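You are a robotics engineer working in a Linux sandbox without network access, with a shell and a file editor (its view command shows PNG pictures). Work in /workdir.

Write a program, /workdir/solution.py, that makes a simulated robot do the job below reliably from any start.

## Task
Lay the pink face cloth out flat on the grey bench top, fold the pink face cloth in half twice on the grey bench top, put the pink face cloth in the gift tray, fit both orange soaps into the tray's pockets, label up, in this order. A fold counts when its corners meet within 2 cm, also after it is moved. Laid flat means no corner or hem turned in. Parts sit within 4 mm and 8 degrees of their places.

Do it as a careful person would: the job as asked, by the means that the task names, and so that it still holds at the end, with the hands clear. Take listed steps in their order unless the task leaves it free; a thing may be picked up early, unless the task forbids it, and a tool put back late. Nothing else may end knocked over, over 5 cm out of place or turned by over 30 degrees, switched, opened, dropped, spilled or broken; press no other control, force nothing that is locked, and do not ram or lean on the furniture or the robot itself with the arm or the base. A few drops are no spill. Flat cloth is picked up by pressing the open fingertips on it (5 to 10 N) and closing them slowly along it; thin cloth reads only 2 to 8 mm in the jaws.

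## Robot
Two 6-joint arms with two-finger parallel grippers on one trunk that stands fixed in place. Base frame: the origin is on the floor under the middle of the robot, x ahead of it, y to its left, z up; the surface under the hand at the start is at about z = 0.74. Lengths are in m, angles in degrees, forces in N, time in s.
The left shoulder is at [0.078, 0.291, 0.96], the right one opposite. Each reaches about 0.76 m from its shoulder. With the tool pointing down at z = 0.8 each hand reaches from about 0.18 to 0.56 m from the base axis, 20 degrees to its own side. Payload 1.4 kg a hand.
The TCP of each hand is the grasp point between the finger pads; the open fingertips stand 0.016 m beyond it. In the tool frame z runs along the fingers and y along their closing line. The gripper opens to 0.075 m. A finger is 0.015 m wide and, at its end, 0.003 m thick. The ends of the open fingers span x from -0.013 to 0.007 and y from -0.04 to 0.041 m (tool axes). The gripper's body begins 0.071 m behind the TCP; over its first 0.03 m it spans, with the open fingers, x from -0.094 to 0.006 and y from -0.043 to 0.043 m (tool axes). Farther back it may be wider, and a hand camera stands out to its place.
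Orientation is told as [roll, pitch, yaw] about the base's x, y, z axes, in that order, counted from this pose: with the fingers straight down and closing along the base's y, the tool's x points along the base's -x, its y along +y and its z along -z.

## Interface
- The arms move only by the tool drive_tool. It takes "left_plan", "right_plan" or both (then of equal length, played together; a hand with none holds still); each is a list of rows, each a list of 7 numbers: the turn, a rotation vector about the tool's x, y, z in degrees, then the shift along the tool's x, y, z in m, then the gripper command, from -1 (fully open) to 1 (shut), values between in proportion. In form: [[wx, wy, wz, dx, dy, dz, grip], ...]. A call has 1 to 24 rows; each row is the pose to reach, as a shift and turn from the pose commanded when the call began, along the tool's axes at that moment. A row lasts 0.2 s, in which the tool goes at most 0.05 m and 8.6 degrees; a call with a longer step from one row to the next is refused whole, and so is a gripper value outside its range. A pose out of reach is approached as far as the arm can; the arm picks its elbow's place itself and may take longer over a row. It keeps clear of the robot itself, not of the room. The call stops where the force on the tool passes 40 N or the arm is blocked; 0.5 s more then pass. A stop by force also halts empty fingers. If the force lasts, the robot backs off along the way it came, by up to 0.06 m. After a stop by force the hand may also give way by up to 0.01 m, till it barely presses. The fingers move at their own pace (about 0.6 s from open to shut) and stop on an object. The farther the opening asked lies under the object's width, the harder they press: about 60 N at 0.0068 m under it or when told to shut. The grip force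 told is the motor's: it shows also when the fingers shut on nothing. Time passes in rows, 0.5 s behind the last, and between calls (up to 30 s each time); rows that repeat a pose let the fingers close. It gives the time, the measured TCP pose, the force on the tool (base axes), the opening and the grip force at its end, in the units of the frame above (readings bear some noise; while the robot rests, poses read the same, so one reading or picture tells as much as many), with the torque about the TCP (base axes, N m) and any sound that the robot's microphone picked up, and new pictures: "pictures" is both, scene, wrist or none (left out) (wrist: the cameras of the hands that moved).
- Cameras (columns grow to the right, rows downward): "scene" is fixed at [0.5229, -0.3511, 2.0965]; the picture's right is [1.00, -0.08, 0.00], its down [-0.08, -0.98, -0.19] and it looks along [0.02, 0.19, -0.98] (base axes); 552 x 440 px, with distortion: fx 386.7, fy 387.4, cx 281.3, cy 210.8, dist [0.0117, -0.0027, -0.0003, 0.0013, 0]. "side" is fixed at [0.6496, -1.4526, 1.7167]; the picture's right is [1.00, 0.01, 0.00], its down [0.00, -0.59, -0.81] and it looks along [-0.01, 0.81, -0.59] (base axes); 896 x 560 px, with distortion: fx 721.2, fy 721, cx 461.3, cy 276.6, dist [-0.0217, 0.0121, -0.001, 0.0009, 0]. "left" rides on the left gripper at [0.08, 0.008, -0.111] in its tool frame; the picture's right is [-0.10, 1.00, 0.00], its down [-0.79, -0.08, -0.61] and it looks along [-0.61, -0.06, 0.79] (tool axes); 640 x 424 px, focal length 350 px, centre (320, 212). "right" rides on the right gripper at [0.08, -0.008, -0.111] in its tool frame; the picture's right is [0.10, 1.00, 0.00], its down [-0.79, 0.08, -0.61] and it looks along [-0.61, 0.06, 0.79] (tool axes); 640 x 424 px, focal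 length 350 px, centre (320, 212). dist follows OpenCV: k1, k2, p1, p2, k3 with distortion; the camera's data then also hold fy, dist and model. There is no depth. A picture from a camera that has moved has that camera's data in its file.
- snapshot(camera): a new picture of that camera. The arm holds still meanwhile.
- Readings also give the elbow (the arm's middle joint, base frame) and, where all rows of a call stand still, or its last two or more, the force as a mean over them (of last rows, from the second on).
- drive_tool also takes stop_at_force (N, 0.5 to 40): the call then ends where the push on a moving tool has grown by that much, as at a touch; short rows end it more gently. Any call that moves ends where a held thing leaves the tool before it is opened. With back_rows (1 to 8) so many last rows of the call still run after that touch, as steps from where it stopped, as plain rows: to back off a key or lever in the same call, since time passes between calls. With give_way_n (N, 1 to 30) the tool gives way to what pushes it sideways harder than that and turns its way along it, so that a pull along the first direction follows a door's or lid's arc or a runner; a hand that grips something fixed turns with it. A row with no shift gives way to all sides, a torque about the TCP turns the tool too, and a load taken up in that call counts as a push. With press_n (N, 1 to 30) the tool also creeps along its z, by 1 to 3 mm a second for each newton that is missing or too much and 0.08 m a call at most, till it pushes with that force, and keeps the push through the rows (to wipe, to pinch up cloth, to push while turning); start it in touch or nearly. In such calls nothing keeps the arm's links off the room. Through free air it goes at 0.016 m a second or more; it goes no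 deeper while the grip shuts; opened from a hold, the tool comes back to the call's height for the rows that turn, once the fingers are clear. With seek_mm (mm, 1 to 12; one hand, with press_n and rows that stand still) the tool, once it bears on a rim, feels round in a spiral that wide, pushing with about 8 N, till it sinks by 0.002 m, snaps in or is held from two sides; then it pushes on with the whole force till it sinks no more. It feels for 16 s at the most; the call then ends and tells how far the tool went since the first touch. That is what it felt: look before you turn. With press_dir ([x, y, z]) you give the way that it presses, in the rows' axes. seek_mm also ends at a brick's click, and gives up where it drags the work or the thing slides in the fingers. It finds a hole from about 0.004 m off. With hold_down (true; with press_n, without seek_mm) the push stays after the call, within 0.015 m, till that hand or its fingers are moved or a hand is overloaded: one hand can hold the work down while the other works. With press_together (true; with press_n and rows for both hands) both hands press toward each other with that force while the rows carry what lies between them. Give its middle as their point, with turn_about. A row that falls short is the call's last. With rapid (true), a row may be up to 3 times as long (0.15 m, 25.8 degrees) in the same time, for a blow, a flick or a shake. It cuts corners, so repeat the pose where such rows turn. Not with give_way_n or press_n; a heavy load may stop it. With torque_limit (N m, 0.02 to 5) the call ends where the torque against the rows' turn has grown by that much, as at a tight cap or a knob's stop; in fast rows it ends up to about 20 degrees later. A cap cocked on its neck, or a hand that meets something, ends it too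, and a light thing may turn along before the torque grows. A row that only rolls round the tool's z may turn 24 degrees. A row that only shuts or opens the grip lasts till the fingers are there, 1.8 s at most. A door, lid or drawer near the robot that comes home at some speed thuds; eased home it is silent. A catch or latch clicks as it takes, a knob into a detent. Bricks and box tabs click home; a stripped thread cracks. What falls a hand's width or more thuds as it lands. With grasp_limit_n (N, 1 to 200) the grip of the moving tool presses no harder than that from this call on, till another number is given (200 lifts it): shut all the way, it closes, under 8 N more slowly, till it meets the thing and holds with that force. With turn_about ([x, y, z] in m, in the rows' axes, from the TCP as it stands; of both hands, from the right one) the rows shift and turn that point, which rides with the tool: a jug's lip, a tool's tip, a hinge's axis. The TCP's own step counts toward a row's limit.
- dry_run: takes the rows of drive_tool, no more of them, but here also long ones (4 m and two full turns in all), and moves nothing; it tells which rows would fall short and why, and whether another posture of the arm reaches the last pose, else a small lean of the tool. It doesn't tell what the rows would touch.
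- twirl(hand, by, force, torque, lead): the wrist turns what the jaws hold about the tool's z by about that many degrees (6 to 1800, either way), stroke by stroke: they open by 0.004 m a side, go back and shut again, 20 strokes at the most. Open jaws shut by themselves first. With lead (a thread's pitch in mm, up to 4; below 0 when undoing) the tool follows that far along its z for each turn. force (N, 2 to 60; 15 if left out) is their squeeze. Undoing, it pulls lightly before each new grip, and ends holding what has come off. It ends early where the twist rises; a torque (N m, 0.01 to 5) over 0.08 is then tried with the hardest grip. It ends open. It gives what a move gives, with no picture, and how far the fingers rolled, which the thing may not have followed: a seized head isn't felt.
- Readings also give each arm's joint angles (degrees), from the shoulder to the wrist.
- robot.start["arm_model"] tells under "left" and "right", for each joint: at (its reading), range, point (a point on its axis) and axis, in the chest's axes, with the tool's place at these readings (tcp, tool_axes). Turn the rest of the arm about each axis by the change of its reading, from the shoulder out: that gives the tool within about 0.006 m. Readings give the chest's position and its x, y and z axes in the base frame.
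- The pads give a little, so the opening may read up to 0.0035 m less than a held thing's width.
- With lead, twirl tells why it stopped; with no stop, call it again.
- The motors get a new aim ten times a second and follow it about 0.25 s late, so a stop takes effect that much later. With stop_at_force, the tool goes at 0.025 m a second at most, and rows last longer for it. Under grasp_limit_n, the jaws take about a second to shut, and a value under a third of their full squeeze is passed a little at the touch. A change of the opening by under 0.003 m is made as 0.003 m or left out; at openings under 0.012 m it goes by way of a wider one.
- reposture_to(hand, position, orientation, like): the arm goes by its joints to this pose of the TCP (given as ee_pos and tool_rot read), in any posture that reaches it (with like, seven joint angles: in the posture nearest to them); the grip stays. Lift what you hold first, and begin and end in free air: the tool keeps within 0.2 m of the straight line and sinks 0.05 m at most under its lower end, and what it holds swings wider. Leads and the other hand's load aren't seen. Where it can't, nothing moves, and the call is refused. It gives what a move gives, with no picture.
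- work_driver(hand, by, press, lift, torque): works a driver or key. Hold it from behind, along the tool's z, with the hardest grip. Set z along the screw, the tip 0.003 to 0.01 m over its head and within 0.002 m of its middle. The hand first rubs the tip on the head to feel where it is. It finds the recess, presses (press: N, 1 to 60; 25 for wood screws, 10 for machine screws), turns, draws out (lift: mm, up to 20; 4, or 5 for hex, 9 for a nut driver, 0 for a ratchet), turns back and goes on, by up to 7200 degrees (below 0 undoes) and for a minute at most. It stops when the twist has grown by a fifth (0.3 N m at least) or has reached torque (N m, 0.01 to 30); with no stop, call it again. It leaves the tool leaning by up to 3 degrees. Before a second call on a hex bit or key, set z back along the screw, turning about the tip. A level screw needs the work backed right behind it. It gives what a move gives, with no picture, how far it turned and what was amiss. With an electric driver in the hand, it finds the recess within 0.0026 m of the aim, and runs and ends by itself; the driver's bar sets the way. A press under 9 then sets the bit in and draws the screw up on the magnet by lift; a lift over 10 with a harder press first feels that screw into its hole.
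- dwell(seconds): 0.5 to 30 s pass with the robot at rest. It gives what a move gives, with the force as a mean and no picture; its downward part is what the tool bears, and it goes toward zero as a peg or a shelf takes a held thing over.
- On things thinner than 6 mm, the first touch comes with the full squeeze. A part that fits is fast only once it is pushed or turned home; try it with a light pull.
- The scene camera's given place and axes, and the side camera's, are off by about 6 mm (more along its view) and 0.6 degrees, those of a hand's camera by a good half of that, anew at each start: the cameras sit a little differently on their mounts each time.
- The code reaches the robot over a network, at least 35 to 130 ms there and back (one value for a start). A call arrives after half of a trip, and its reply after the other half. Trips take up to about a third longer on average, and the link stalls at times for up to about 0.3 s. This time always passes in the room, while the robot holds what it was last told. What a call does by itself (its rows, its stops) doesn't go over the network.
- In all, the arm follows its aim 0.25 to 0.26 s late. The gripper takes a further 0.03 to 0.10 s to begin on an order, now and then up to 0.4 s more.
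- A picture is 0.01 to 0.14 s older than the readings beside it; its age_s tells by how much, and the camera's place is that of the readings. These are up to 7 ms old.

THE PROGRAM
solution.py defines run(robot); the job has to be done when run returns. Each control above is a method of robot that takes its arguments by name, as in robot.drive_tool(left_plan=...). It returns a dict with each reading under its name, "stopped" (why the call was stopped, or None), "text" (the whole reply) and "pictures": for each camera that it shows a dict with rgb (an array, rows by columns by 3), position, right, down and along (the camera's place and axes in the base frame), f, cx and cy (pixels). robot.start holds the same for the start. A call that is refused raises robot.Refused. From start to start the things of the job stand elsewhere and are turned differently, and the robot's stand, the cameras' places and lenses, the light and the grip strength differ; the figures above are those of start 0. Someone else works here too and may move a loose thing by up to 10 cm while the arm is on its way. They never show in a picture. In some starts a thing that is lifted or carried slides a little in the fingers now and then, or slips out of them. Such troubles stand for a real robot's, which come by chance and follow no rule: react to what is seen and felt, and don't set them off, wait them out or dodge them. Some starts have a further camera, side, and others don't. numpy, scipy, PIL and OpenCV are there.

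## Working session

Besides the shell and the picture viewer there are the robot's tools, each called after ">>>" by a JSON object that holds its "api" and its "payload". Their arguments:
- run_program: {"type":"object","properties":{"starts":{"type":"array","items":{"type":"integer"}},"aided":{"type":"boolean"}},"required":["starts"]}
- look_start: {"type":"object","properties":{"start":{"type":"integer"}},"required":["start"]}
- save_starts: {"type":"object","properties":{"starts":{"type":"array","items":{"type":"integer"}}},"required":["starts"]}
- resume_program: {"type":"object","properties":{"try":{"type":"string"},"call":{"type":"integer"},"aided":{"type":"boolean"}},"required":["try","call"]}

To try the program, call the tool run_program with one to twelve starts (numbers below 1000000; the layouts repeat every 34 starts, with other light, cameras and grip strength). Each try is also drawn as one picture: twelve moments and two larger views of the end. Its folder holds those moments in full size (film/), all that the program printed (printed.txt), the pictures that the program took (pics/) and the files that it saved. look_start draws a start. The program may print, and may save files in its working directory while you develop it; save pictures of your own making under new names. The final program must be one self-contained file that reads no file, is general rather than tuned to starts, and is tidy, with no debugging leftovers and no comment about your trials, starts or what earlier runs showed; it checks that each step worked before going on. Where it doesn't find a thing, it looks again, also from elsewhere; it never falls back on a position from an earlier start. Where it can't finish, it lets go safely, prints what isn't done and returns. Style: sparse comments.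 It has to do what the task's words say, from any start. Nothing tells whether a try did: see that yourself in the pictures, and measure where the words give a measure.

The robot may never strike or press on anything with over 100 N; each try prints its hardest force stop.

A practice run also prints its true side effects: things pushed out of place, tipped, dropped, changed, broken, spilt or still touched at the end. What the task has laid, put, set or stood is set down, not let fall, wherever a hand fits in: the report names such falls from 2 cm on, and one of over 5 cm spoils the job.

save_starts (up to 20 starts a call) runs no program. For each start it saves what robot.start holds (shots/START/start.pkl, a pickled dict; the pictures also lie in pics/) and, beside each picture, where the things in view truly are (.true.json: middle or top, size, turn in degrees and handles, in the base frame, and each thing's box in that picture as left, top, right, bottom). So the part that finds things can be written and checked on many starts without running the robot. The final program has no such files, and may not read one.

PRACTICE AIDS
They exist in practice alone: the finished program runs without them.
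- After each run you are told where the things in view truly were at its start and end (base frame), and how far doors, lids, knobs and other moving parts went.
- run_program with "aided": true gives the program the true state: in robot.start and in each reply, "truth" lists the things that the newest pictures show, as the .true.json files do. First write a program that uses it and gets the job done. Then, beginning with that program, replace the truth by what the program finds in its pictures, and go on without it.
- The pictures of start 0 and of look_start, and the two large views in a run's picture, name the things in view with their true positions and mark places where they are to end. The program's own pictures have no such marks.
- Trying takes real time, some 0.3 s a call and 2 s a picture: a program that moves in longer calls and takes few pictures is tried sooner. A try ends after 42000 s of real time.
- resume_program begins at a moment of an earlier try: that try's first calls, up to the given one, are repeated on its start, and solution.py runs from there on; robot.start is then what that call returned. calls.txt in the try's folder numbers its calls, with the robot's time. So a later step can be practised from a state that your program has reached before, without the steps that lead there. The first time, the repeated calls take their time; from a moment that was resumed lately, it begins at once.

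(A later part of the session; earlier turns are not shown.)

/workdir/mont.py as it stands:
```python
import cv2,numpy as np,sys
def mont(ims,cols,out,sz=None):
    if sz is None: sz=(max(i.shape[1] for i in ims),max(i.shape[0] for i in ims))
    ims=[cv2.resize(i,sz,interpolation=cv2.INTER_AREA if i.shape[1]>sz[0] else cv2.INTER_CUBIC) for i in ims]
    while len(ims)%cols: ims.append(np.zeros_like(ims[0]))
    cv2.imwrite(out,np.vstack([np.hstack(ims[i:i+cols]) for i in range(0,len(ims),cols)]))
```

```bash
cd /workdir && cat src/a_base.py src/c_rig.py
```

```text
"""Spread a face cloth, fold it twice, lay it in the gift tray and seat two soaps."""
import itertools
import math
import re

import cv2
import numpy as np
from scipy.optimize import least_squares
from scipy.spatial.transform import Rotation as Rot

BENCH = 0.74
TIP = 0.016
SPAN = 0.075
CLOTH = 0.265
SIGN = {'left': 1.0, 'right': -1.0}
HANDS = tuple(SIGN)
UP = np.array([0.0, 0.0, 1.0])
DOWN = np.diag([-1.0, 1.0, -1.0])


class Failed(Exception):
    """A step that did not work."""


# ---------------------------------------------------------------- geometry

def norm(v):
    return float(np.linalg.norm(v))


def unit(v):
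    return np.asarray(v, float) / max(norm(v), 1e-9)


def bearing(v):
    return math.degrees(math.atan2(v[1], v[0]))


def heading(a):
    return np.array([math.cos(math.radians(a)), math.sin(math.radians(a))])


def left_of(v):
    return np.array([-v[1], v[0]])


def wrap(a, period=360):
    return (a + period / 2) % period - period / 2


def rx(a):
    c, s = math.cos(a), math.sin(a)
    return np.array([[1, 0, 0], [0, c, -s], [0, s, c]])


def ry(a):
    c, s = math.cos(a), math.sin(a)
    return np.array([[c, 0, s], [0, 1, 0], [-s, 0, c]])


def rz(a):
    c, s = math.cos(a), math.sin(a)
    return np.array([[c, -s, 0], [s, c, 0], [0, 0, 1]])


def turn_of(vector):
    return cv2.Rodrigues(np.asarray(vector, float))[0]


def turn_between(a, b):
    return Rot.from_matrix(a.T @ b).as_rotvec()


def tool(yaw, pitch=0.0, roll=0.0):
    """Fingers down and closing across `yaw`; pitch points them along it, roll to its left."""
    return rz(math.radians(yaw)) @ rx(math.radians(roll)) @ ry(-math.radians(pitch)) @ DOWN


def over(xy, height, R):
    """TCP position that has the fingertips `height` above the bench at xy."""
    return np.array([xy[0], xy[1], BENCH + height]) - TIP * R[:, 2]


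def tips(p, R):
    return p + TIP * R[:, 2]


# ---------------------------------------------------------------- arm model

UPPER, FORE, WRIST, BEND = 0.264, 0.2522, 0.0737, math.radians(13.76)
HAND = np.array([0.044, 0.0, 0.1666])
LIMITS = np.radians([[-144, 169], [-84, 114], [38, 171], [-82, 82], [7, 173], [-112, 112]])
STIFFNESS = np.array([80.0, 80.0, 80.0, 10.0, 10.0, 10.0])
FRICTION = np.radians([0.3, 1.2, 0.9, 0.65, 0.4, 0.55])
# Spheres round the gripper, the wrist and the camera: tool x, y, z and radius.
BULK = np.array([[0, 0.03, 0, 0.012], [0, -0.03, 0, 0.012], [-0.02, 0.04, -0.09, 0.022],
                 [-0.02, -0.04, -0.09, 0.022], [-0.06, 0, -0.095, 0.045],
                 [-0.044, 0, -0.1666, 0.069], [0.09, 0, -0.111, 0.02]])
PLATFORM = np.array([0.175, 0.41, 0.865])


def base_of(hand):
    return np.array([0.06, 0.3 * SIGN[hand], 0.96])


def forward(hand, q):
    """TCP position, orientation and position Jacobian at joint angles q."""
    s = SIGN[hand]
    A = rz(-s * q[0])

    def link(a):
        return A[:, 0] * math.sin(a) + UP * math.cos(a)

    shoulder = base_of(hand) + 0.02 * A[:, 0]
    elbow = shoulder + UPPER * link(q[1])
    knuckle = elbow + FORE * link(q[1] + q[2] - BEND)
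    pitch = q[1] + q[2] + q[3]
    wrist = knuckle + WRIST * link(pitch)
    B = A @ ry(pitch - math.pi)
    C = B @ rx(s * (q[4] - math.pi / 2))
    R = C @ rz(s * q[5]) @ DOWN
    p = wrist + R @ HAND
    axes = np.array([-s * UP, A[:, 1], A[:, 1], A[:, 1], s * B[:, 0], s * C[:, 2]])
    points = np.array([base_of(hand), shoulder, elbow, knuckle, wrist, wrist])
    return p, R, np.cross(axes, p - points).T


def inverse(hand, p, R):
    s = SIGN[hand]
    w = p - R @ HAND - base_of(hand)
    azimuth = math.atan2(w[1], w[0])
    M = rz(-azimuth) @ R @ DOWN
    pitch = math.atan2(M[0, 2], M[2, 2]) + math.pi
    x = math.hypot(w[0], w[1]) - 0.02 - WRIST * math.sin(pitch)
    z = w[2] - WRIST * math.cos(pitch)
    k = (x * x + z * z - UPPER ** 2 - FORE ** 2) / (2 * UPPER * FORE)
    if abs(k) > 1:
        return None
    bend = math.acos(k)
    lift = math.atan2(x, z) - math.atan2(FORE * math.sin(bend), UPPER + FORE * k)
    side = math.asin(-max(-1.0, min(1.0, M[1, 2])))
    return np.array([-s * azimuth, lift, bend + BEND, pitch - lift - bend - BEND,
                     s * side + math.pi / 2, s * math.atan2(M[1, 0], M[1, 1])])


def reaches(hand, p, R):
    q = inverse(hand, p, R)
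    if q is None or (q < LIMITS[:, 0]).any() or (q > LIMITS[:, 1]).any():
        return False
    centres = p + BULK[:, :3] @ R.T
    beyond = np.maximum(np.c_[centres[:, 0], abs(centres[:, 1]), centres[:, 2]] - PLATFORM, 0)
    post = np.linalg.norm(centres[:, :2] - base_of(hand)[:2], axis=1) - 0.06
    return bool((np.minimum(np.linalg.norm(beyond, axis=1), post) > BULK[:, 3]).all())


def gap_between(a, b):
    """Free room between two grippers at poses a and b."""
    ca, cb = a[0] + BULK[:, :3] @ a[1].T, b[0] + BULK[:, :3] @ b[1].T
    return float((np.linalg.norm(ca[:, None] - cb, axis=2) - BULK[:, 3, None] - BULK[:, 3]).min())


def leaning(hand, xy, height, R):
    """The pose nearest to R with the fingertips at a place, leaning as far as the reach needs."""
    out = unit(np.asarray(xy) - base_of(hand)[:2])
    axis = np.array([out[1], -out[0], 0])
    for twist in (0, 10, -10, 20, -20, 35, -35):
        for tilt in [*range(0, 76, 2), *range(-2, -30, -2)]:
            Q = turn_of(axis * math.radians(tilt)) @ rz(math.radians(twist)) @ R
            if reaches(hand, over(xy, height, Q), Q):
                return over(xy, height, Q), Q
    raise Failed(f'the {hand} hand cannot reach [{xy[0]:.2f}, {xy[1]:.2f}]')


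def grasps(hand, xy, wanted, slack=0):
    """Ways to set the fingertips down at xy, near one of the (yaw, roll) wanted: (cost, orientation)."""
    found = []
    margin = 0.012 * unit(np.asarray(xy) - base_of(hand)[:2])
    for rank, (yaw, roll) in enumerate(wanted):
        for off in range(-slack, slack + 1, 10 if slack > 20 else 5):
            for pitch in range(-32, 37, 4):
                R = tool(yaw + off, pitch, roll)
                if all(reaches(hand, over(xy + k * margin, z, R), R) for k, z in ((-0.5, -0.02), (1, 0), (1, 0.04))):
                    found.append((abs(off) + 0.7 * abs(pitch) + 12 * rank, R))
    return sorted(found, key=lambda f: f[0])


def across(direction):
    """Both ways of closing the fingers across a direction."""
    return [(bearing(direction), 0), (bearing(direction) + 180, 0)]


def along(inward, lean):
    """Both ways of closing the fingers along a direction, pointing into it by `lean`."""
    return [(bearing(inward) - 90, lean), (bearing(inward) + 90, -lean)]


def yaw_of(R):
    return bearing(R[:, 1]) - 90


def pitch_of(R):
    return math.degrees(math.asin(R[:2, 2] @ heading(yaw_of(R))))


# ---------------------------------------------------------------- motion

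class Arm:
    """What one arm was told, what it is meant to do, and how it lags."""

    def __init__(self, pose, width):
        self.sent = self.goal = pose
        self.width = width
        self.adrift = False
        self.side = np.zeros(6)
        self.lead = np.array([-FRICTION, FRICTION])
        self.mounts = []
        self.grey = None


class Rig:
    """Moves the hands through absolute poses, leading each joint by its friction."""

    def __init__(self, robot):
        self.robot = robot
        self.reply = robot.start
        self.scene = None, None
        self.has_side = 'side' in self.reply.get('pictures', {})
        self.arms = {h: Arm(self.pose(h), 0.0 if self.squeeze(h) > 3 else self.width(h)) for h in HANDS}
        for hand in HANDS:
            if hand in self.reply.get('pictures', {}):
                self.hand_view(hand)

    def pose(self, hand):
        R = Rot.from_euler('xyz', self.reply[hand + '_tool_rot'], degrees=True).as_matrix() @ DOWN
        return np.array(self.reply[hand + '_ee_pos'], float), R

    def width(self, hand):
        return self.reply[hand + '_width']

    def squeeze(self, hand):
        return self.reply[hand + '_finger_force']

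    def aims(self, hand, poses, push):
        arm = self.arms[hand]
        before, aims = inverse(hand, *arm.goal), []
        for p, R, width in poses:
            q = inverse(hand, p, R)
            if q is not None and before is not None:
                arm.side = np.clip(arm.side + (q - before) / math.radians(0.25), -1, 1)
                lead = arm.lead.mean(0) + arm.side * (arm.lead[1] - arm.lead[0]) / 2
                if push:
                    lead = lead - push * forward(hand, q)[2][2] / STIFFNESS
                p, R, _ = forward(hand, q + lead)
            aims.append((p, R, width))
            before = q
        return aims

    @staticmethod
    def subdivide(starts, paths, step, degrees):
        rows, now = {h: [] for h in paths}, dict(starts)
        for stops in zip(*paths.values()):
            legs, count = {}, 1
            for hand, stop in zip(paths, stops):
                p0, R0, w0 = now[hand]
                now[hand] = p, R, w = [old if new is None else new for old, new in zip(now[hand], stop)]
                legs[hand] = p0, R0, w0, p - p0, turn_between(R0, R), w - w0
                count = max(count, math.ceil(norm(p - p0) / step - 1e-6),
                            math.ceil(math.degrees(norm(legs[hand][4])) / degrees - 1e-6))
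            for hand, (p0, R0, w0, dp, dr, dw) in legs.items():
                rows[hand] += [(p0 + f * dp, R0 @ turn_of(f * dr), w0 + f * dw)
                               for f in np.arange(1, count + 1) / count]
        return rows

    def plans(self, rows):
        plans = {}
        for hand, poses in rows.items():
            (p0, R0), before = self.arms[hand].sent, np.zeros(3)
            plan = plans[hand + '_plan'] = []
            for p, R, width in poses:
                turn = np.degrees(turn_between(R0, R))
                before = min((turn, turn - 360 * unit(turn)), key=lambda t: norm(t - before))
                plan.append(np.r_[before, R0.T @ (p - p0), np.clip(round(1 - 2 * width / SPAN, 4), -1, 1)].tolist())
        return plans

    def feasible(self, rows):
        sparse = {h: r[::-math.ceil(len(r) / 24)][::-1] for h, r in rows.items()}
        text = self.robot.dry_run(**self.plans(sparse))['text']
        if 'fall short' in text: log('  | DRY', text[:200])  #DEV
        return 'fall short' not in text

    def move(self, paths, step=0.03, push=0.0, hold=0, check=False, pictures=None, **options):
        """Play paths of (position, orientation, opening), None keeping a value; True if not cut short."""
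        arms = {h: self.arms[h] for h in paths}
        sides = {h: a.side for h, a in arms.items()}
        pace = 3 if options.get('rapid') else 1
        poses = self.subdivide({h: (*a.goal, a.width) for h, a in arms.items()}, paths, step, 7.5 * pace)
        aims = {h: self.aims(h, poses[h], push) for h in arms}
        rows = self.subdivide({h: (*a.sent, a.width) for h, a in arms.items()}, aims, 0.049 * pace, 8.4 * pace)
        if check and not self.feasible(rows):
            for hand, arm in arms.items():
                arm.side = sides[hand]
            return False
        rows = {h: r + r[-1:] * hold for h, r in rows.items()}
        left = len(next(iter(rows.values())))
        while left:
            done = min(left, 24)
            extra = {'pictures': pictures} if pictures and done == left else {}
            self.reply = self.robot.drive_tool(**self.plans({h: r[:done] for h, r in rows.items()}),
                                               **options, **extra)
            dev_reply(self.reply)  #DEV
            short = re.findall(r'out of reach.*?row (\d+).*?short by ([\d.]+) m', self.reply['text'])
            if short:
                done = min(int(row) for row, _ in short)
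            for hand, arm in arms.items():
                *arm.sent, arm.width = rows[hand][done - 1]
                arm.adrift |= bool(short)
            if self.reply['stopped'] or any(float(by) > 0.003 for _, by in short):
                for hand, arm in arms.items():
                    arm.goal, arm.side = self.pose(hand), np.zeros(6)
                    if self.reply['stopped']:
                        arm.sent = arm.goal
                return False
            rows, left = {h: r[done:] for h, r in rows.items()}, left - done
        for hand, arm in arms.items():
            arm.goal = poses[hand][-1][:2]
        return True

    def stay(self, hands, rows=1, **options):
        return self.move({h: [(None, None, None)] * rows for h in hands}, **options)

    def grip(self, hands, width, **options):
        return self.move({h: [(None, None, width)] for h in hands}, **options)

    def travel(self, goals, width=None, then=None, **options):
        """Go to poses through free air along the joints' own arcs, and on through `then`."""
        paths = {}
        for hand, goal in goals.items():
            q0, q1 = inverse(hand, *self.arms[hand].goal), inverse(hand, *goal)
            paths[hand] = [(*goal, width)] if q0 is None else (q0, q1)
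        count = 1
        for hand, ends in paths.items():
            if len(ends) == 2:
                (p0, R0), (p1, R1) = self.arms[hand].goal, goals[hand]
                count = max(count, math.ceil(norm(p1 - p0) / 0.037),
                            math.ceil(math.degrees(norm(turn_between(R0, R1))) / 7))
        for hand, ends in paths.items():
            if len(ends) == 2:
                floor = min(self.arms[hand].goal[0][2], goals[hand][0][2])
                steps = [forward(hand, ends[0] + (ends[1] - ends[0]) * k / count)[:2] for k in range(1, count + 1)]
                paths[hand] = [(np.r_[p[:2], max(p[2], floor)], R, width) for p, R in steps]
            else:
                paths[hand] = ends * count
            paths[hand] += then[hand] if then else []
        return self.move(paths, step=0.044, check=True, **options)

    def settle(self, hands, within=0.002, tries=3, **options):
        """Work off what the joints' friction has left of the error."""
        for _ in range(tries):
            astray = []
            for hand in hands:
                arm, now = self.arms[hand], self.pose(hand)
                if norm(now[0] - arm.goal[0]) < within and norm(turn_between(now[1], arm.goal[1])) < 0.02:
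                    continue
                wanted, reached = inverse(hand, *arm.goal), inverse(hand, *now)
                if wanted is None or reached is None:
                    continue
                astray.append(hand)
                for j, error in enumerate(wanted - reached):
                    if abs(error) > math.radians(0.07):
                        if abs(arm.side[j]) > 0.9:
                            arm.lead[int(arm.side[j] > 0), j] += 0.9 * error
                        arm.side[j] = math.copysign(1, error)
                arm.lead = np.clip(arm.lead, np.array([-FRICTION, FRICTION]) - 0.025,
                                   np.array([-FRICTION, FRICTION]) + 0.025)
            if not astray:
                break
            self.stay(hands, 2, **options)

    def rise(self, hands, height, width=None):
        """Straight up until the fingertips are that high."""
        paths = {}
        for hand in hands:
            p, R = self.arms[hand].goal
            end = tips(p, R)
            if end[2] < BENCH + height - 0.002:
                paths[hand] = [(*leaning(hand, end[:2], height, R), width)]
        return self.move(paths) if paths else True

    def park(self, hands=HANDS):
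        """Out of the way at the sides, with open fingers."""
        goals = {}
        for hand in hands:
            R = tool(55 * SIGN[hand])
            goal = over((0.21, 0.53 * SIGN[hand]), 0.17, R), R
            if norm(self.arms[hand].goal[0] - goal[0]) > 0.01:
                goals[hand] = goal
        self.rise(goals, 0.1)
        if goals and not self.travel(goals, SPAN):
            for hand in goals:
                self.arms[hand].adrift = True
        for hand, (p, R) in goals.items():
            arm = self.arms[hand]
            if arm.adrift:
                rpy = Rot.from_matrix(R @ DOWN).as_euler('xyz', degrees=True)
                try:
                    self.reply = self.robot.reposture_to(hand=hand, position=p.tolist(), orientation=rpy.tolist())
                except self.robot.Refused:
                    continue
                dev_show(self, hand, 'reposture')  #DEV
                arm.sent = arm.goal = self.pose(hand) if self.reply['stopped'] else (p, R)
                arm.side, arm.adrift = np.zeros(6), False

    def hand_view(self, hand):
        """The hand camera's picture in the last reply, placed by the fingertips that it shows."""
        if hand not in self.reply.get('pictures', {}):
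            self.stay([hand], pictures='wrist')
        arm, view = self.arms[hand], View(self.reply['pictures'][hand])
        p, R = self.pose(hand)
        if self.width(hand) > 0.035 and self.squeeze(hand) < 2:
            error = view.mount_error(p, R, self.width(hand))
            if error is not None:
                arm.mounts.append(error)
        if arm.mounts:
            view.at = view.at + R @ np.median(arm.mounts, 0)
        view.hide_gripper(p, R, self.width(hand))
        view.balance()
        return view

    def fixed_view(self, camera='scene'):
        reply = self.robot.snapshot(camera=camera)
        dev_reply(reply)  #DEV
        view = View(reply['pictures'][camera])
        ahead = [[0.3, -0.3, BENCH], [0.75, -0.3, BENCH], [0.75, 0.35, BENCH], [0.3, 0.35, BENCH]]
        region = cv2.fillConvexPoly(np.zeros_like(view.seen), view.pixels(ahead).astype(np.int32), 1)
        view.balance(region > 0)
        return view

    def outlooks(self):
        """Views of the bench: the scene camera's first, then those from elsewhere."""
        self.park()
        if self.scene[0] is not self.reply:
            self.scene = self.reply, self.fixed_view()
        yield self.scene[1]
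        yield self.fixed_view()
        if self.has_side:
            yield self.fixed_view('side')
        for y in (0.25, 0.0):
            for hand in HANDS:
                R = tool(0, 55)
                if self.travel({hand: leaning(hand, (0.4, y * SIGN[hand]), 0.4, R)}, hold=1, pictures='wrist'):
                    view = self.hand_view(hand)
                    self.park()
                    yield view

    def search(self, finder, what):
        for view in self.outlooks():
            found = finder(view)
            if found:
                return found
        raise Failed(f'{what} is not to be seen')
```

```bash
cd /workdir && cat src/b_vision.py; cat q.py
```

```text
# ---------------------------------------------------------------- pictures

# Corners of a finger in the tool frame, y counted outward from its pad.
FINGER = np.array([[0.008, 0, 0.016], [0.008, 0.003, 0.016], [-0.013, 0, 0.016], [-0.013, 0.003, 0.016],
                   [0.007, 0.025, -0.05], [0.007, -0.001, -0.05], [-0.05, -0.001, -0.05],
                   [-0.04, 0.028, -0.05], [0.007, 0.025, -0.075]])
HOUSING = np.array([[x, y, z] for x in (0.006, -0.09) for y in (-0.046, 0.046) for z in (-0.056, -0.1)])


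class View:
    """A picture with its camera, and its colours as measured against the grey bench."""

    def __init__(self, picture):
        self.rgb = np.asarray(picture['rgb'], np.float32)
        self.at = np.array(picture['position'], float)
        u, _, vt = np.linalg.svd([picture['right'], picture['down'], picture['along']])
        self.axes = u @ vt
        self.K = np.array([[picture['f'], 0, picture['cx']],
                           [0, picture.get('fy') or picture['f'], picture['cy']], [0, 0, 1.0]])
        self.dist = np.array(np.zeros(5) if picture.get('dist') is None else picture['dist'], float)
        self.seen = np.ones(self.rgb.shape[:2], np.uint8)
        self.grey = None

    def pixels(self, points):
        c = (np.asarray(points, float) - self.at) @ self.axes.T
        depth = np.maximum(c[..., 2], 1e-3)
        x, y = c[..., 0] / depth, c[..., 1] / depth
        k1, k2, p1, p2, k3 = self.dist
        r2 = np.minimum(x * x + y * y, 2.0)
        g = 1 + r2 * (k1 + r2 * (k2 + r2 * k3))
        x, y = x * g + 2 * p1 * x * y + p2 * (r2 + 2 * x * x), y * g + p1 * (r2 + 2 * y * y) + 2 * p2 * x * y
        return np.stack([self.K[0, 0] * x + self.K[0, 2], self.K[1, 1] * y + self.K[1, 2]], -1)

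    def hide(self, points):
        hull = cv2.convexHull(self.pixels(points).astype(np.int32))
        cv2.fillConvexPoly(self.seen, hull, 0)
        cv2.polylines(self.seen, [hull], True, 0, 4)

    def hide_gripper(self, p, R, width):
        for part in [HOUSING] + [(FINGER + [0, width / 2, 0]) * [1, s, 1] for s in (1, -1)]:
            self.hide(p + part @ R.T)

    def hide_pink(self):
        r, g, b = cv2.split(cv2.blur(self.rgb, (5, 5)) / self.grey)
        pink = (r > 1.1 * g) & (g - b < 0.03 * g + 0.4 * (r - g))
        pink = cv2.morphologyEx(pink.astype(np.uint8), cv2.MORPH_OPEN, np.ones((7, 7), np.uint8))
        self.seen[cv2.dilate(pink, np.ones((9, 9), np.uint8)) > 0] = 0

    def mount_error(self, p, R, width):
        """How far the camera sits from its given place, in tool axes, going by the fingertips."""
        ends = p + np.array([[0.007, s * (width / 2 + 0.0016), TIP] for s in (1, -1)]) @ R.T
        grey = cv2.GaussianBlur(self.rgb.mean(2), (0, 0), 0.8)
        found = []
        for u, v in self.pixels(ends).astype(int):
            window = grey[v - 30:v + 40, u - 32:u + 33]
            dark, bright = np.percentile(window, (4, 60))
            labels = cv2.connectedComponents((window < (dark + bright) / 2).astype(np.uint8))[1]
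            rows, columns = np.nonzero(labels == np.bincount(labels[-1], minlength=2)[1:].argmax() + 1)
            if bright < 1.6 * dark or not len(rows) or rows.min() < 3:
                return None
            end = columns[rows < rows.min() + 3]
            if np.ptp(end) > 14:
                return None
            found.append([u - 32 + end.mean(), v - 30 + rows.min() - 0.5])
        fit = least_squares(lambda d: (self.pixels(ends - R @ d) - found).ravel(), np.zeros(3), x_scale=0.001)
        return fit.x if abs(fit.fun).max() < 4 and norm(fit.x) < 0.015 else None

    def balance(self, region=None):
        """Take the commonest nearly colourless tone as the bench's grey."""
        rgb = cv2.blur(self.rgb, (5, 5))
        use = (self.seen > 0) if region is None else region
        px = rgb[use & (rgb.max(2) < 250) & (rgb.min(2) > 45)][::3]
        ab = np.log(px[:, [0, 2]] / px[:, 1:2])
        plain = (ab[:, 0] < 0.12) & (abs(ab[:, 1] + 0.03) < 0.18) & (ab[:, 0] > -0.22)
        self.grey = np.median(px[plain], 0) if plain.sum() > 200 else np.full(3, 160.0)


class Patch:
    """A view redrawn from straight above on a level plane; columns run along x, rows along y."""

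    def __init__(self, view, low, high, res, z=BENCH + 0.003):
        self.low, self.res = np.array(low, float), res
        xs, ys = np.meshgrid(np.arange(low[0], high[0], res), np.arange(low[1], high[1], res))
        uv = view.pixels(np.stack([xs, ys, np.full_like(xs, z)], -1)).astype(np.float32)
        rgb = cv2.remap(view.rgb, uv, None, cv2.INTER_LINEAR, borderMode=cv2.BORDER_REPLICATE)
        self.seen = cv2.remap(view.seen, uv, None, cv2.INTER_NEAREST) > 0
        self.xy = np.stack([xs, ys], -1)
        rgb = cv2.GaussianBlur(rgb, (0, 0), 0.8)
        self.glare = rgb[..., 0] > 249
        rgb = rgb * (view.grey[1] / view.grey)
        self.light = rgb[..., 1] / view.grey[1]
        self.red = (rgb[..., 0] - rgb[..., 1]) / (rgb[..., 1] + 12)
        self.yellow = (rgb[..., 1] - rgb[..., 2]) / (rgb[..., 1] + 12)
        self.rgb = rgb  #DEV

    def place(self, px):
        return self.low + np.asarray(px, float) * self.res

    def pink(self):
        level = np.where(self.yellow < 0.03 + 0.4 * self.red, self.red, 0).astype(np.float32)
        size = int(0.03 / self.res) | 1
        smooth = cv2.blur(level, (size // 5 | 1, size // 5 | 1))
        peak = cv2.dilate(smooth, np.ones((size, size), np.uint8))
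        # The cloth is the first thing to be overexposed, and then loses its colour.
        mask = (level > np.clip(0.5 * peak, 0.06, 0.17)) | (self.glare & (self.yellow < 0.09))
        mask &= self.seen & (self.light > 0.2)
        return cv2.morphologyEx(mask.astype(np.uint8), cv2.MORPH_OPEN, np.ones((3, 3), np.uint8))

    def wood(self):
        return ramp(self.yellow, 0.08, 0.18) * ramp(self.red, -0.08, -0.02) * self.seen

    def mean_over(self, level, yaw, *boxes):
        """At each place, the mean level in boxes (x, y, half length, half width) turned by yaw."""
        half = int(max(math.hypot(abs(x) + a, abs(y) + b) for x, y, a, b in boxes) / self.res) + 2
        xy = np.stack(np.meshgrid(*[np.arange(-half, half + 1) * self.res] * 2), -1)
        u, v = xy @ heading(yaw), xy @ heading(yaw + 90)
        kernel = sum(np.clip(0.5 + np.minimum(a - abs(u - x), b - abs(v - y)) / self.res, 0, 1)
                     for x, y, a, b in boxes)
        return cv2.filter2D(level.astype(np.float32), -1, kernel / kernel.sum(), borderType=cv2.BORDER_CONSTANT)


def ramp(level, start, end):
    return np.clip((level - start) / (end - start), 0, 1)


def fit_line(points):
    middle = points.mean(0)
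    return middle, np.linalg.svd(points - middle, full_matrices=False)[2][0]


def crossing(a, b):
    return a[0] + a[1] * np.linalg.solve(np.c_[a[1], -b[1]], b[0] - a[0])[0]


class Corner:
    def __init__(self, index, xy, inward, angle):
        self.index, self.xy, self.inward, self.angle = index, xy, inward, angle


class Outline:
    """The cloth's silhouette: points 2 mm apart, anticlockwise, and its corners."""

    STEP = 0.002

    def __init__(self, points):
        if cv2.contourArea(points.astype(np.float32), True) < 0:
            points = points[::-1]
        points = sum(np.roll(points, k, 0) for k in range(-2, 3)) / 5
        ring = np.vstack([points, points[:1]])
        run = np.r_[0, np.cumsum(np.linalg.norm(np.diff(ring, axis=0), axis=1))]
        at = np.arange(0, run[-1], self.STEP)
        self.points = np.c_[np.interp(at, run, ring[:, 0]), np.interp(at, run, ring[:, 1])]
        m = cv2.moments((self.points * 1000).astype(np.float32))
        self.area = m['m00'] / 1e6
        self.centre = np.array([m['m10'], m['m01']]) / m['m00'] / 1000
        self.corners = self.find_corners()

    def stretch(self, a, b):
        return self.points[np.arange(a, b + 1) % len(self.points)]

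    def find_corners(self):
        pts = self.points
        ahead = np.roll(pts, -14, 0) - np.roll(pts, -3, 0)
        behind = np.roll(pts, 3, 0) - np.roll(pts, 14, 0)
        bend = wrap(np.degrees(np.arctan2(ahead[:, 1], ahead[:, 0]) - np.arctan2(behind[:, 1], behind[:, 0])))
        bend = sum(np.roll(bend, k) for k in range(-3, 4)) / 7
        peak = np.max([np.roll(bend, k) for k in range(-12, 13)], 0)
        corners = []
        for i in np.flatnonzero((bend >= peak) & (bend > 38)):
            inward = unit(unit(ahead[i]) - unit(behind[i]))
            near = self.stretch(i - 6, i + 6)
            k = int(np.argmin(near @ inward))
            corners.append(Corner(i + k - 6, near[k], inward, 180 - bend[i]))
        return corners

    def between(self, a, b):
        return self.stretch(a.index, a.index + (b.index - a.index) % len(self.points))

    def bulge(self, a, b):
        """How far the outline strays from the straight line from corner a on to corner b."""
        return float(abs((self.between(a, b) - a.xy) @ left_of(unit(b.xy - a.xy))).max())

    def quad(self):
        """The four crossings of the sides of the enclosing rectangle, each side fitted by itself."""
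        box = cv2.boxPoints(cv2.minAreaRect((self.points * 1000).astype(np.float32))) / 1000
        if cv2.contourArea(box.astype(np.float32), True) < 0:
            box = box[::-1]
        ends = [int(np.argmin(np.linalg.norm(self.points - c, axis=1))) for c in box]
        lines = []
        for a, b in zip(ends, ends[1:] + ends[:1]):
            side = self.stretch(a, a + (b - a) % len(self.points))
            lines.append(fit_line(side[len(side) // 10:len(side) - len(side) // 10]))
        return np.array([crossing(lines[i - 1], lines[i]) for i in range(4)])

    def is_like(self, other):
        return np.linalg.norm(self.points[::5, None] - other.points, axis=2).min(1).mean() < 0.005

    def is_flat(self):
        if self.area < 0.955 * CLOTH ** 2:
            return False
        quad = self.quad()
        sides = np.linalg.norm(quad - np.roll(quad, 1, 0), axis=1)
        cut = max(np.linalg.norm(self.points - c, axis=1).min() for c in quad)
        return sides.min() > 0.955 * CLOTH and cut < 0.011

    def is_folded(self, length, width):
        """Whether it is about a rectangle of these shares of the cloth's side."""
        if not -0.02 < self.area / CLOTH ** 2 - length * width < 0.075:
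            return False
        quad = self.quad()
        sides = np.sort(np.linalg.norm(quad - np.roll(quad, 1, 0), axis=1))
        return abs(sides - 0.01 - CLOTH * np.repeat([width, length], 2)).max() < 0.035


def find_cloth(view):
    patch = Patch(view, (0.05, -0.85), (1.0, 0.95), 0.0015)
    mask = cv2.morphologyEx(patch.pink(), cv2.MORPH_CLOSE, np.ones((3, 3), np.uint8))
    contours = cv2.findContours(mask, cv2.RETR_EXTERNAL, cv2.CHAIN_APPROX_NONE)[0]
    best, most = None, 0.03
    for contour in contours:
        if 0.006 < cv2.contourArea(contour) * patch.res ** 2 < 1.4 * CLOTH ** 2:
            inside = cv2.drawContours(np.zeros_like(mask), [contour], 0, 1, -1) > 0
            pinkness = np.percentile(patch.red[inside] - patch.yellow[inside], 80)
            if pinkness > most:
                best, most = contour, pinkness
    return None if best is None else Outline(patch.place(best[:, 0]))


def match_outline(view, points, xy, radius, search, z):
    """Where a hand camera sees the stretch of the outline round xy: the shift, or None."""
    res, half = 0.001, 1.5 * radius + search
    patch = Patch(view, xy - half, xy + half, res, BENCH + z)
    sample = np.where(patch.seen, 2.0 * patch.pink() - 1, 0)
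    pad = int(search / res)
    drawn = np.zeros(np.add(sample.shape, 2 * pad), np.uint8)
    cv2.fillPoly(drawn, [np.round(((points - patch.low) / res + pad) * 8).astype(np.int32)], 1, shift=3)
    drawn = 2 * drawn.astype(np.float32) - 1
    shifts = (pad - np.stack(np.meshgrid(np.arange(2 * pad + 1), np.arange(2 * pad + 1)), -1)) * res
    shift = np.zeros(2)
    for spread in (max(radius, 0.8 * search), radius, radius):
        weight = np.exp(-((patch.xy - xy - shift) ** 2).sum(-1) / (2 * spread ** 2)) * patch.seen
        if (weight * (sample > 0)).sum() < 0.03 * weight.sum():
            return None
        score = cv2.matchTemplate(drawn, (sample * weight / weight.sum()).astype(np.float32), cv2.TM_CCORR)
        best = np.unravel_index(np.argmax(score - 0.015 * (shifts ** 2).sum(-1) / search ** 2), score.shape)
        shift = shifts[best]
    DBG['match'] = round(float(score[best]), 2)  #DEV
    return shift if score[best] > 0.7 and abs(shift).max() < search else None


def span_of(view, xy, way, out, heights):
    """The length of a fold's lower part from its free end to its crease, along the side near xy; or None."""
    span = 0.0
    for ahead, z in zip((way, -way), heights):
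        patch = Patch(view, xy - 0.17, xy + 0.17, 0.0008, BENCH + z)
        mask = cv2.morphologyEx(patch.pink(), cv2.MORPH_CLOSE, np.ones((5, 5), np.uint8))
        contours = cv2.findContours(mask, cv2.RETR_EXTERNAL, cv2.CHAIN_APPROX_NONE)[0]
        if not contours:
            return None
        x, y = np.array([ahead, out]) @ (patch.place(max(contours, key=cv2.contourArea)[:, 0]) - xy).T
        end = abs(y - 0.015) < 0.05
        end &= x > x[end].max(initial=0) - 0.02
        depth = y[end].max(initial=0) - y
        lane = end & (depth > 0.025) & (depth < 0.06)
        if not lane.any():
            return None
        span += np.median(x[lane])
    return span
import re,glob,sys,numpy as np
def nums(s): return [float(x) for x in re.findall(r'-?\d+\.?\d*',s)]
def rows(runs):
  out=[]
  for r in runs:
    for f in sorted(glob.glob(f'runs/{r}_start*/log.txt')):
        c=dict(name=f.split('/')[1].replace('_start','_'),notes=[]); ph=None
        for l in open(f):
            l=l.rstrip().replace('np.float64','')
            if l in('FOLD1','FOLD2','STOW'): ph=l
            if l.startswith(('NOTE','SHAKE','SLIDE')) or 'stopped in' in l: c['notes'].append((ph or '-')[-1]+':'+l.replace('NOTE ','').strip(" |['")[:12])
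            if l.startswith('ST '):
                t=l.split()[1]; n=nums(l.split(t)[1].replace('B-A','').replace('C-D',''))
                if t=='fold1': c['f1']=np.array(n[:4])
                elif 'max=' in l and (t=='fold2' or t not in c or t=='stow'): c[t]=np.array(n[:6]); c[t+'m']=n[6]; c[t+'z']=n[7:11]
            if l.startswith('BED'): c['bed']=nums(l)
            if ph=='STOW' and l.startswith('  pinch'): c['w']=float(re.search(r'w=([\d.]+)',l)[1])*1000; c['ez']=nums(l.split('e=')[1])[2]
            if ph=='STOW' and l.startswith('  gauge'): c['g']=nums(l)
            if ph=='STOW' and l.startswith('  LEVEL'): c['lev']=nums(l)[1:]
        out.append(c)
  return out
f=lambda v:' '.join(f'{int(round(x)):3d}' for x in v)
if __name__=='__main__':
  R=rows(sys.argv[1:])
  for c in R:
    if 'stow' in c: print(c['name'],'f1',f(c['f1']),'|f2',f(c['fold2']),f"m{c['fold2m']:.0f}",'|d',f(c['stow']-c['fold2']),f"M{c['stowm']:.0f}",'|held',f(c['held']),f"w{c['w']:.1f} ez{c['ez']:.0f} ar{c['bed'][4]:.3f}",*c['notes'])
    else: print(c['name'],'f1',f(c.get('f1',[])),'|f2',f(c.get('fold2',[])),*c['notes'])
  S=[c for c in R if 'stow' in c and c['stowm']<35]
  for k,v in (('f1',[c['f1'] for c in S]),('f2',[c['fold2'] for c in S]),('d',[c['stow']-c['fold2'] for c in S]),('fin',[c['stow'] for c in S]),('bed',[c['bed'][:4] for c in S])):
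    print(k.ljust(4),np.round(np.mean(v,0),1).tolist(),np.round(np.std(v,0),1).tolist())
  v=np.array([c['stow'] for c in S]); CD=v[:,2:4]-v[:,4:6]; CB=v[:,2:4]-v[:,0:2]
  print('fin CD',CD.mean(0).round(1),CD.std(0).round(1),'CB',CB.mean(0).round(1),CB.std(0).round(1),'ok',sum(c['stowm']<=20 for c in S),'of',len(R))
```

```bash
cd /workdir && cat src/z_dev.py; cat st.sh; ls runs | grep 049; python3 q.py 057
```

```text
import time, traceback
np.set_printoptions(precision=3, suppress=True, linewidth=220)
LOG = open('log.txt', 'w'); T0 = time.time(); TRUTH = {}; NOW = [0]; VAR = {}
def log(*a): print(*a, file=LOG, flush=True)
def dev_reply(r):
    NOW[0] = r.get('time_s', NOW[0])
    soaps = []
    for t in r.get('truth') or []:
        TRUTH[t['name']] = t
        if 'guest soap' in t['name']: soaps.append(t)
    if soaps: TRUTH['soaps'] = soaps
    extra = [l for l in r['text'].split('\n') if l.startswith(('stopped', 'left hand', 'right hand', 'sound', 'heard'))]
    if extra: log('  |', str(extra)[:230])
def dev_show(rig, hands, tag):
    for h in ([hands] if isinstance(hands, str) else hands):
        p, R = rig.pose(h); L = rig.reply
        log(f"  {tag:7s} t={L['time_s']:.0f} {h[0]} p={p} e={((p - rig.arms[h].goal[0]) * 1000).round(1)} rot={np.round(L[h + '_tool_rot'])} F={np.round(L.get(h + '_mean force', L[h + '_wrist_force']))} w={L[h + '_width']} ff={L[h + '_finger_force']}")
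def dev_side(rig):
    try: dev_reply(rig.robot.snapshot(camera='side'))
    except Exception: pass
def dev_outline(o):
    c = TRUTH.get('pink face cloth'); s = ''
    if c:
        oc = np.array(c['own_corners']); s = f"open={c['lies_open']} top={c['top_z']} oc={oc.round(3).tolist()}"
    log(f"LOOK t={NOW[0]:.0f}/{time.time() - T0:.0f} area={o.area / CLOTH ** 2:.2f} angles={[round(k.angle) for k in o.corners]} {s}")
def dev_gaps(tag, u, v):
    c = TRUTH.get('pink face cloth')
    if not c: return
    oc = np.array(c['own_corners']); B = np.array([u, v])
    log('GAPS', tag, ' '.join(f"{i}-{j}:{((B @ (oc[i, :2] - oc[j, :2])) * 1000).round().astype(int).tolist()}" for i, j in ((1, 0), (2, 3), (0, 3), (1, 2))), 'z', ((oc[:, 2] - BENCH) * 1000).round().astype(int).tolist(), 'max', round(1000 * max(norm(a[:2] - b[:2]) for a in oc for b in oc)))
def which(robot):
    k = np.array(robot.start['pictures']['scene']['position'])
    return min(KEYS, key=lambda i: np.linalg.norm(KEYS[i] - k))

def dev_pose(pose): return f"{(pose[0] * 1000).round(1)} {Rot.from_matrix(pose[1]).as_euler('xyz', degrees=True).round(1)}".replace('  ', ' ')
def dev_misfit():
    t = TRUTH.get('wooden gift tray')
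    if not t: return ''
    tray = level_pose(t['centre'], 0.772, t['yaw'])
    fits = [(misfit(level_pose(s['centre'], s['centre'][2], s['yaw']), tray, k), s['tilt']) for s in TRUTH.get('soaps', []) for k in (0, 1)]
    return ' '.join(f"true {(f[0][0] * 1000).round(1)} {f[0][1]:.0f} {f[1]}" for f in fits if norm(f[0][0][:2]) < 0.04) + f" tray {t['centre'][:2]} {t['yaw']}"

def dev_resync(rig):
    for h in HANDS:
        R = tool(55 * SIGN[h]); p = over((0.21, 0.53 * SIGN[h]), 0.17, R)
        rig.reply = rig.robot.reposture_to(hand=h, position=p.tolist(), orientation=Rot.from_matrix(R @ DOWN).as_euler('xyz', degrees=True).tolist())
        rig.arms[h].sent = rig.arms[h].goal = (p, R)
def true_pairs(u, v):
    """fold 1: {hand: top - bottom}"""
    oc = np.array(TRUTH['pink face cloth']['own_corners']); k = np.argsort(-oc[:, :2] @ v); out = {}
    for h, pair in zip(HANDS, (k[:2], k[2:])):
        b, t = pair[np.argsort(oc[pair, 2])]; out[h] = (t, b)
    return out
def dev_state(tag, u, v):
    c = TRUTH['pink face cloth']; oc = np.array(c['own_corners']); B = np.array([u, v]); P = VAR.get('pairs')
    if not P: return
    r = lambda a: np.round(np.asarray(a) * 1000).astype(int).tolist()
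    A, Bq, C, D = P['right'][1], P['right'][0], P['left'][0], P['left'][1]
    d = lambda i, j: r(B @ (oc[i, :2] - oc[j, :2]))
    far = norm(oc[A, :2] - oc[D, :2]) > 0.15
    log('ST', tag, f"B-A{d(Bq, A)} C-D{d(C, D)}" if far else f"B{d(Bq, A)} C{d(C, A)} D{d(D, A)} max={round(1000 * max(norm(a[:2] - b[:2]) for a in oc for b in oc))}",
        'z', r(oc[[A, Bq, C, D], 2] - BENCH), 'A', r(B @ oc[A, :2]), *(['D', r(B @ oc[D, :2])] if far else []), 'top', r(c['top_z'] - BENCH), f't={NOW[0]:.0f}')
    SHOTS.append((NOW[0], tag, oc[[A, Bq, C, D]].tolist())); __import__('json').dump(SHOTS, open('shots.json', 'w'))
SHOTS = []
dev_gaps = dev_state
def dev_track(tag, job, u, v):
    """own corners (ordered as at the flat look) and fingertips, in u, v"""
    oc = np.array(TRUTH['pink face cloth']['own_corners'])[VAR['order']]; B = np.array([u, v])
    r = lambda a: np.round(np.asarray(a) * 1000).astype(int).tolist()
    f = lambda p: r(np.r_[B @ p[:2], p[2] - BENCH])
    log('TR', tag, 'L tip', f(tips(*job.rig.pose('left'))), 'C', f(oc[0]), 'D', f(oc[3]), 'sh', r(B @ job.shift['left']), '| R tip', f(tips(*job.rig.pose('right'))), 'B', f(oc[1]), 'A', f(oc[2]), 'sh', r(B @ job.shift['right']), 'top', r(TRUTH['pink face cloth']['top_z'] - BENCH))
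def dev_order(quad):
    oc = np.array(TRUTH['pink face cloth']['own_corners'])[:, :2]
    VAR['order'] = k = [int(np.argmin(np.linalg.norm((oc - oc.mean(0)) - (q - quad.mean(0)), axis=1))) for q in quad]
    VAR['pairs'] = dict(left=(k[0], k[3]), right=(k[1], k[2]))
def dev_bite(job, spots, u, v):
    job.rig.stay(HANDS, pictures='wrist'); dev_reply(job.rig.robot.snapshot(camera='scene')); dev_track('pinch', job, u, v)
    oc = np.array(TRUTH['pink face cloth']['own_corners'])[VAR['order']]
    log('BITE', *[f"{h[0]} gauged {(s.at - s.mark) @ u * 1000:.0f} true {265 - (oc[j, :2] - oc[i, :2]) @ u * 1000:.0f}" for (h, s), (i, j) in zip(spots.items(), ((0, 3), (1, 2)))])
def dev_view(job, tag, hand, xy, way):
    P = VAR['pairs']; oc = np.array(TRUTH['pink face cloth']['own_corners'])[[P['right'][1], P['right'][0], P['left'][0], P['left'][1]]]
    rig = job.rig; pic = dict(rig.reply['pictures'][hand]); pic['rgb'] = np.asarray(pic['rgb'], np.uint8)
    __import__('pickle').dump(dict(pic=pic, pose=rig.pose(hand), hand=hand, xy=xy + job.shift[hand], way=way, oc=oc, mounts=rig.arms[hand].mounts, floor=job.floor[hand]), open(f'view_{tag}_{NOW[0]:.0f}.pkl', 'wb'))
    log('  view', tag, hand)

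def dev_tray(job, o):
    w = job.spine; c = points_of(job.tray, BED)[:2]; rel = (o.points - c) @ np.array([w, left_of(w)]).T
    log('BED along', (rel[:, 0].min() * 1000).round(), (rel[:, 0].max() * 1000).round(), 'across', (rel[:, 1].min() * 1000).round(), (rel[:, 1].max() * 1000).round(), 'area', round(o.area / CLOTH ** 2, 3), 'overhang', round(job.overhang(o.points), 3), 'tray', job.tray[0][:2].round(3))
def quiet(f):
    def g(*a, **k):
        try: return f(*a, **k)
        except (KeyError, TypeError): return None
    return g
dev_state, dev_track, dev_order, dev_misfit = map(quiet, (dev_state, dev_track, dev_order, dev_misfit))
def dev_crease(job, quad, u, v, turns):
    if not VAR.get('crease'): return
    rig, keep, out = job.rig, dict(job.shift), []
    for corner, s, R in ((quad[1], 1, turns[1]), (quad[0], -1, turns[0])):
        spot = Spot(corner + s * 0.04 * v + 0.035 * u, corner + s * 0.035 * v, R)
        above = lambda z: job.paths({'left': [spot.stop(0.053, z)]})
        rig.travel({'left': above(0.07)['left'][0][:2]}, 0.053, then=above(0.035), hold=1)
        rig.settle(['left'], 0.003, 2); rig.stay(['left'], pictures='wrist')
        c = job.sight('left', quad, spot.mark, 0.03, z=0.011)
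        out += [np.array([u, v]) @ (job.shift['left'] - keep['left']) * 1000 if c is not None else None]
        job.shift = dict(keep); rig.rise(['left'], 0.07)
    log('CREASE', out)
#!/bin/sh
for d in /workdir/runs/$1_start*; do echo "== ${d##*start}"; grep -E "^ST (fold1|fold2|stow)|NOTE|stopped|EXC|^SLIDE|^SHAKE${2:+|$2}" $d/log.txt | sed 's/ z \[.*top/ top/' | cut -c1-130; done
049_start204
049_start205
049_start206
049_start207
049_start208
049_start209
049_start210
049_start211
049_start212
049_start213
049_start214
049_start215
057_110 f1  -3 -16   4 -13 |f2 -14   4 -11   8  -1   9 m14 |d   2   1   3  -3   7 -11 M19 |held   2  -2  -7   4  -6  -3 w10.4 ez4 ar0.262
057_131 f1 -12 -18   2 -19 |f2 -18  10 -15  16  -7  18 m21 |d  12  -2   6   1   5  -9 M19 |held   4   7 -16  15  -9   9 w9.9 ez4 ar0.266
057_341 f1   2 -10   2 -15 |f2  -8  -3  -7   1   4   3 m14 |d  -2   0  -5  -1  -3  -8 M14 |held  -5  -2 -13   0 -20   2 w11.0 ez12 ar0.244 -:doubled
057_342 f1   1 -12  -2  -6 |f2  -9  -3 -12   6  -1  19 m23 |d -21   5 -30   4 -30  -3 M43 |held  -1   0 -11   8 -13  10 w10.4 ez3 ar0.256 -:level right 
057_344 f1   6  -5   0 -11 |f2  -4  -5  -2  -1  12   0 m17 |d  -1   0  -3  -2   1 -11 M19 |held  -5  -6 -16   0 -19  -2 w12.7 ez8 ar0.263 2:thin 0.0055
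057_346 f1   0 -12  -2 -17 |f2 -11   1  -9   0   5  -1 m16 |d  -4  -1  -9   4  -7  -1 M18 |held  -6   1 -15   3 -18   4 w11.2 ez9 ar0.247 -:level right  -:stopped in r
057_348 f1  -5 -12  -2 -14 |f2 -11   5 -10  14   1   7 m17 |d   7  -3  -1  -3   3  -8 M19 |held  -2   2  -7  11 -13   5 w10.5 ez2 ar0.272
057_350 f1   1 -10  10 -16 |f2 -10  -1 -13   3   7   6 m20 |d  -1   1   2   0 -10  -5 M11 |held  -5  -2 -11   2 -17   6 w11.2 ez8 ar0.256 W:again
057_351 f1  -1 -14   8 -16 |f2 -14  -2 -10  -5  -4   3 m14 |d   4   2  -3   2  -4  -2 M13 |held  -5  -1 -25   3 -22   7 w11.7 ez2 ar0.269 W:again
057_360 f1   1 -12   4 -14 |f2 -11  -2 -12   3   2  11 m18 |d   0   2  -1   0   1 -10 M16 |held  -2  -4  -7   0  -7   2 w10.5 ez5 ar0.243 W:again
057_367 f1  -5 -14   4 -12 |f2 -12   4  -9   4   2   5 m14 |d   1   1   0  -1   6  -9 M21 |held  -7   4 -16   6 -15   3 w9.6 ez6 ar0.257 W:again
057_369 f1  -5 -13  -1 -15 |f2 -12   4 -12  11   1   8 m16 |d   5   0   1   0   5  -7 M20 |held  -5   4 -10  13 -16   6 w10.4 ez6 ar0.254
f1   [-1.9, -12.4, 2.6, -14.7] [4.6, 3.3, 3.7, 2.2]
f2   [-11.4, 1.4, -10.0, 4.9, 2.0, 6.3] [3.4, 4.2, 3.3, 6.3, 4.9, 5.1]
d    [2.1, 0.1, -0.9, -0.3, 0.4, -7.4] [4.4, 1.5, 3.9, 2.0, 5.4, 3.2]
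fin  [-9.3, 1.5, -10.9, 4.6, 2.4, -1.1] [3.2, 3.6, 3.2, 5.9, 5.6, 4.7]
bed  [-74.3, 69.1, -69.7, 76.8] [13.8, 11.6, 8.5, 8.2]
fin CD [-13.3   5.7] [4.3 4.2] CB [-1.6  3.2] [2.9 3.8] ok 10 of 12
```

```bash
cd /workdir && cp src/e_cloth.py v/e_cloth_057.py && sed -n '/^STOW/,$p' runs/057_start342/log.txt | cut -c1-200; ls runs/057_start342/pics | tail -12; cat mm.py
```

```text
STOW
  plans [(67, 10, 0), (20, 18, 270)]
  tray [ 6.034  5.134 -8.031] {'rough': 1.44, 'tray': [1.0]}
  sight right [-2.  1.] [-1. -1.] 0.97
  sight right [3. 1.] [-3.  0.] 0.96
  touch   t=205 r p=[0.448 0.039 0.768] e=[-2.  -1.7  0.1] rot=[ 15. -17.   0.] F=[-2. -0.  8.] w=0.0716 ff=0.1
  level right -1.1 1.2
  touch   t=208 r p=[0.451 0.043 0.764] e=[1.4 0.8 3. ] rot=[  6. -18.   3.] F=[4. 2. 9.] w=0.072 ff=0.1
  sight right [-14.   1.] [0. 1.] 0.91
  gauge r in=-1.5 side=-1.7 level=9.0
  LEVEL r layers=4 bench=3.7 step=8.7 trim=-0.2
  pinch   t=212 r p=[0.455 0.064 0.757] e=[ 6.3 -6.4  3.1] rot=[ 41. -13.  -8.] F=[-5. -8. 14.] w=0.0104 ff=46.9
ST held B[-1, 0] C[-11, 8] D[-13, 10] max=17 z [3, 14, 26, 37] A [22, -482] top 42 t=214
  carry   t=216 r p=[0.451 0.097 0.93 ] e=[ 4.5 -3.5 -2.5] rot=[ 41. -14.  -7.] F=[-1. -1. -5.] w=0.0094 ff=41.6
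  carry   t=220 r p=[ 0.55  -0.173  0.938] e=[ 1.7 -1.6 -2.9] rot=[ 41. -15. -24.] F=[-11.  -0.  -2.] w=0.0094 ff=41.4
  tray now [ 1.05   0.203 -2.228] {'rough': 0.81, 'tray': (0.81, 0.5756595193573805)}
  carry   t=224 r p=[ 0.6   -0.226  0.804] e=[-0.5  1.4 -1.2] rot=[ 41. -15. -24.] F=[-11.   2.   2.] w=0.0094 ff=40.9
  carry   t=225 r p=[ 0.614 -0.238  0.788] e=[4.1 1.1 3.5] rot=[ 33. -16. -22.] F=[-14.   1.   2.] w=0.009 ff=40.9
ST down B[1, -2] C[-8, 7] D[-8, 8] max=13 z [31, 44, 58, 68] A [-107, -668] top 69 t=226
  carry   t=228 r p=[ 0.606 -0.269  0.782] e=[ 1.7 -2.6  1. ] rot=[  8. -18. -15.] F=[-13.  -1.   1.] w=0.0659 ff=0.1
  carry   t=230 r p=[ 0.606 -0.269  0.826] e=[ 1.3 -3.4 -2.2] rot=[  7. -18. -15.] F=[-3. -1. -4.] w=0.0659 ff=0.1
LOOK t=235/760 area=0.26 angles=[111, 127, 99, 106] open=0.25 top=0.782 oc=[[0.621, -0.269, 0.762], [0.624, -0.281, 0.759], [0.635, -0.271, 0.748], [0.643, -0.242, 0.748]]
ST stow B[-30, 2] C[-42, 10] D[-31, 16] max=43 z [8, 8, 19, 22] A [-99, -680] top 42 t=235
BED along -64.0 77.0 across -77.0 71.0 area 0.256 overhang -0.02 tray [ 0.536 -0.2  ]
END 235.2  tray [0.54, -0.198] 169.0
178_right.json
178_right.png
180_right.json
180_right.png
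186_scene.json
186_scene.png
191_right.json
191_right.png
196_right.json
196_right.png
201_scene.json
201_scene.png
import cv2,sys
from mont import mont
ims=[]
for a in sys.argv[2:]:
    run,*ns=a.split(',')
    for n in ns:
        import glob
        f=glob.glob(f'runs/{run}/pics/{n}*.png')[0]; im=cv2.imread(f)
        if 'scene' in f:
            import numpy as np
            h=cv2.cvtColor(im,cv2.COLOR_BGR2LAB)[...,1].astype(int); h=cv2.blur(h.astype(np.float32),(15,15)); y,x=np.unravel_index(h.argmax(),h.shape)
            im=cv2.resize(cv2.getRectSubPix(im,(150,100),(float(x),float(y))),(640,424),interpolation=cv2.INTER_CUBIC)
        elif 'side' not in f: im=im[::-1,::-1].copy()
        cv2.putText(im,run[4:]+' '+n,(3,24),0,0.8,(0,0,255),2); ims.append(im)
mont(ims,int(sys.argv[1]),'v/m0.png',(400,265))
```

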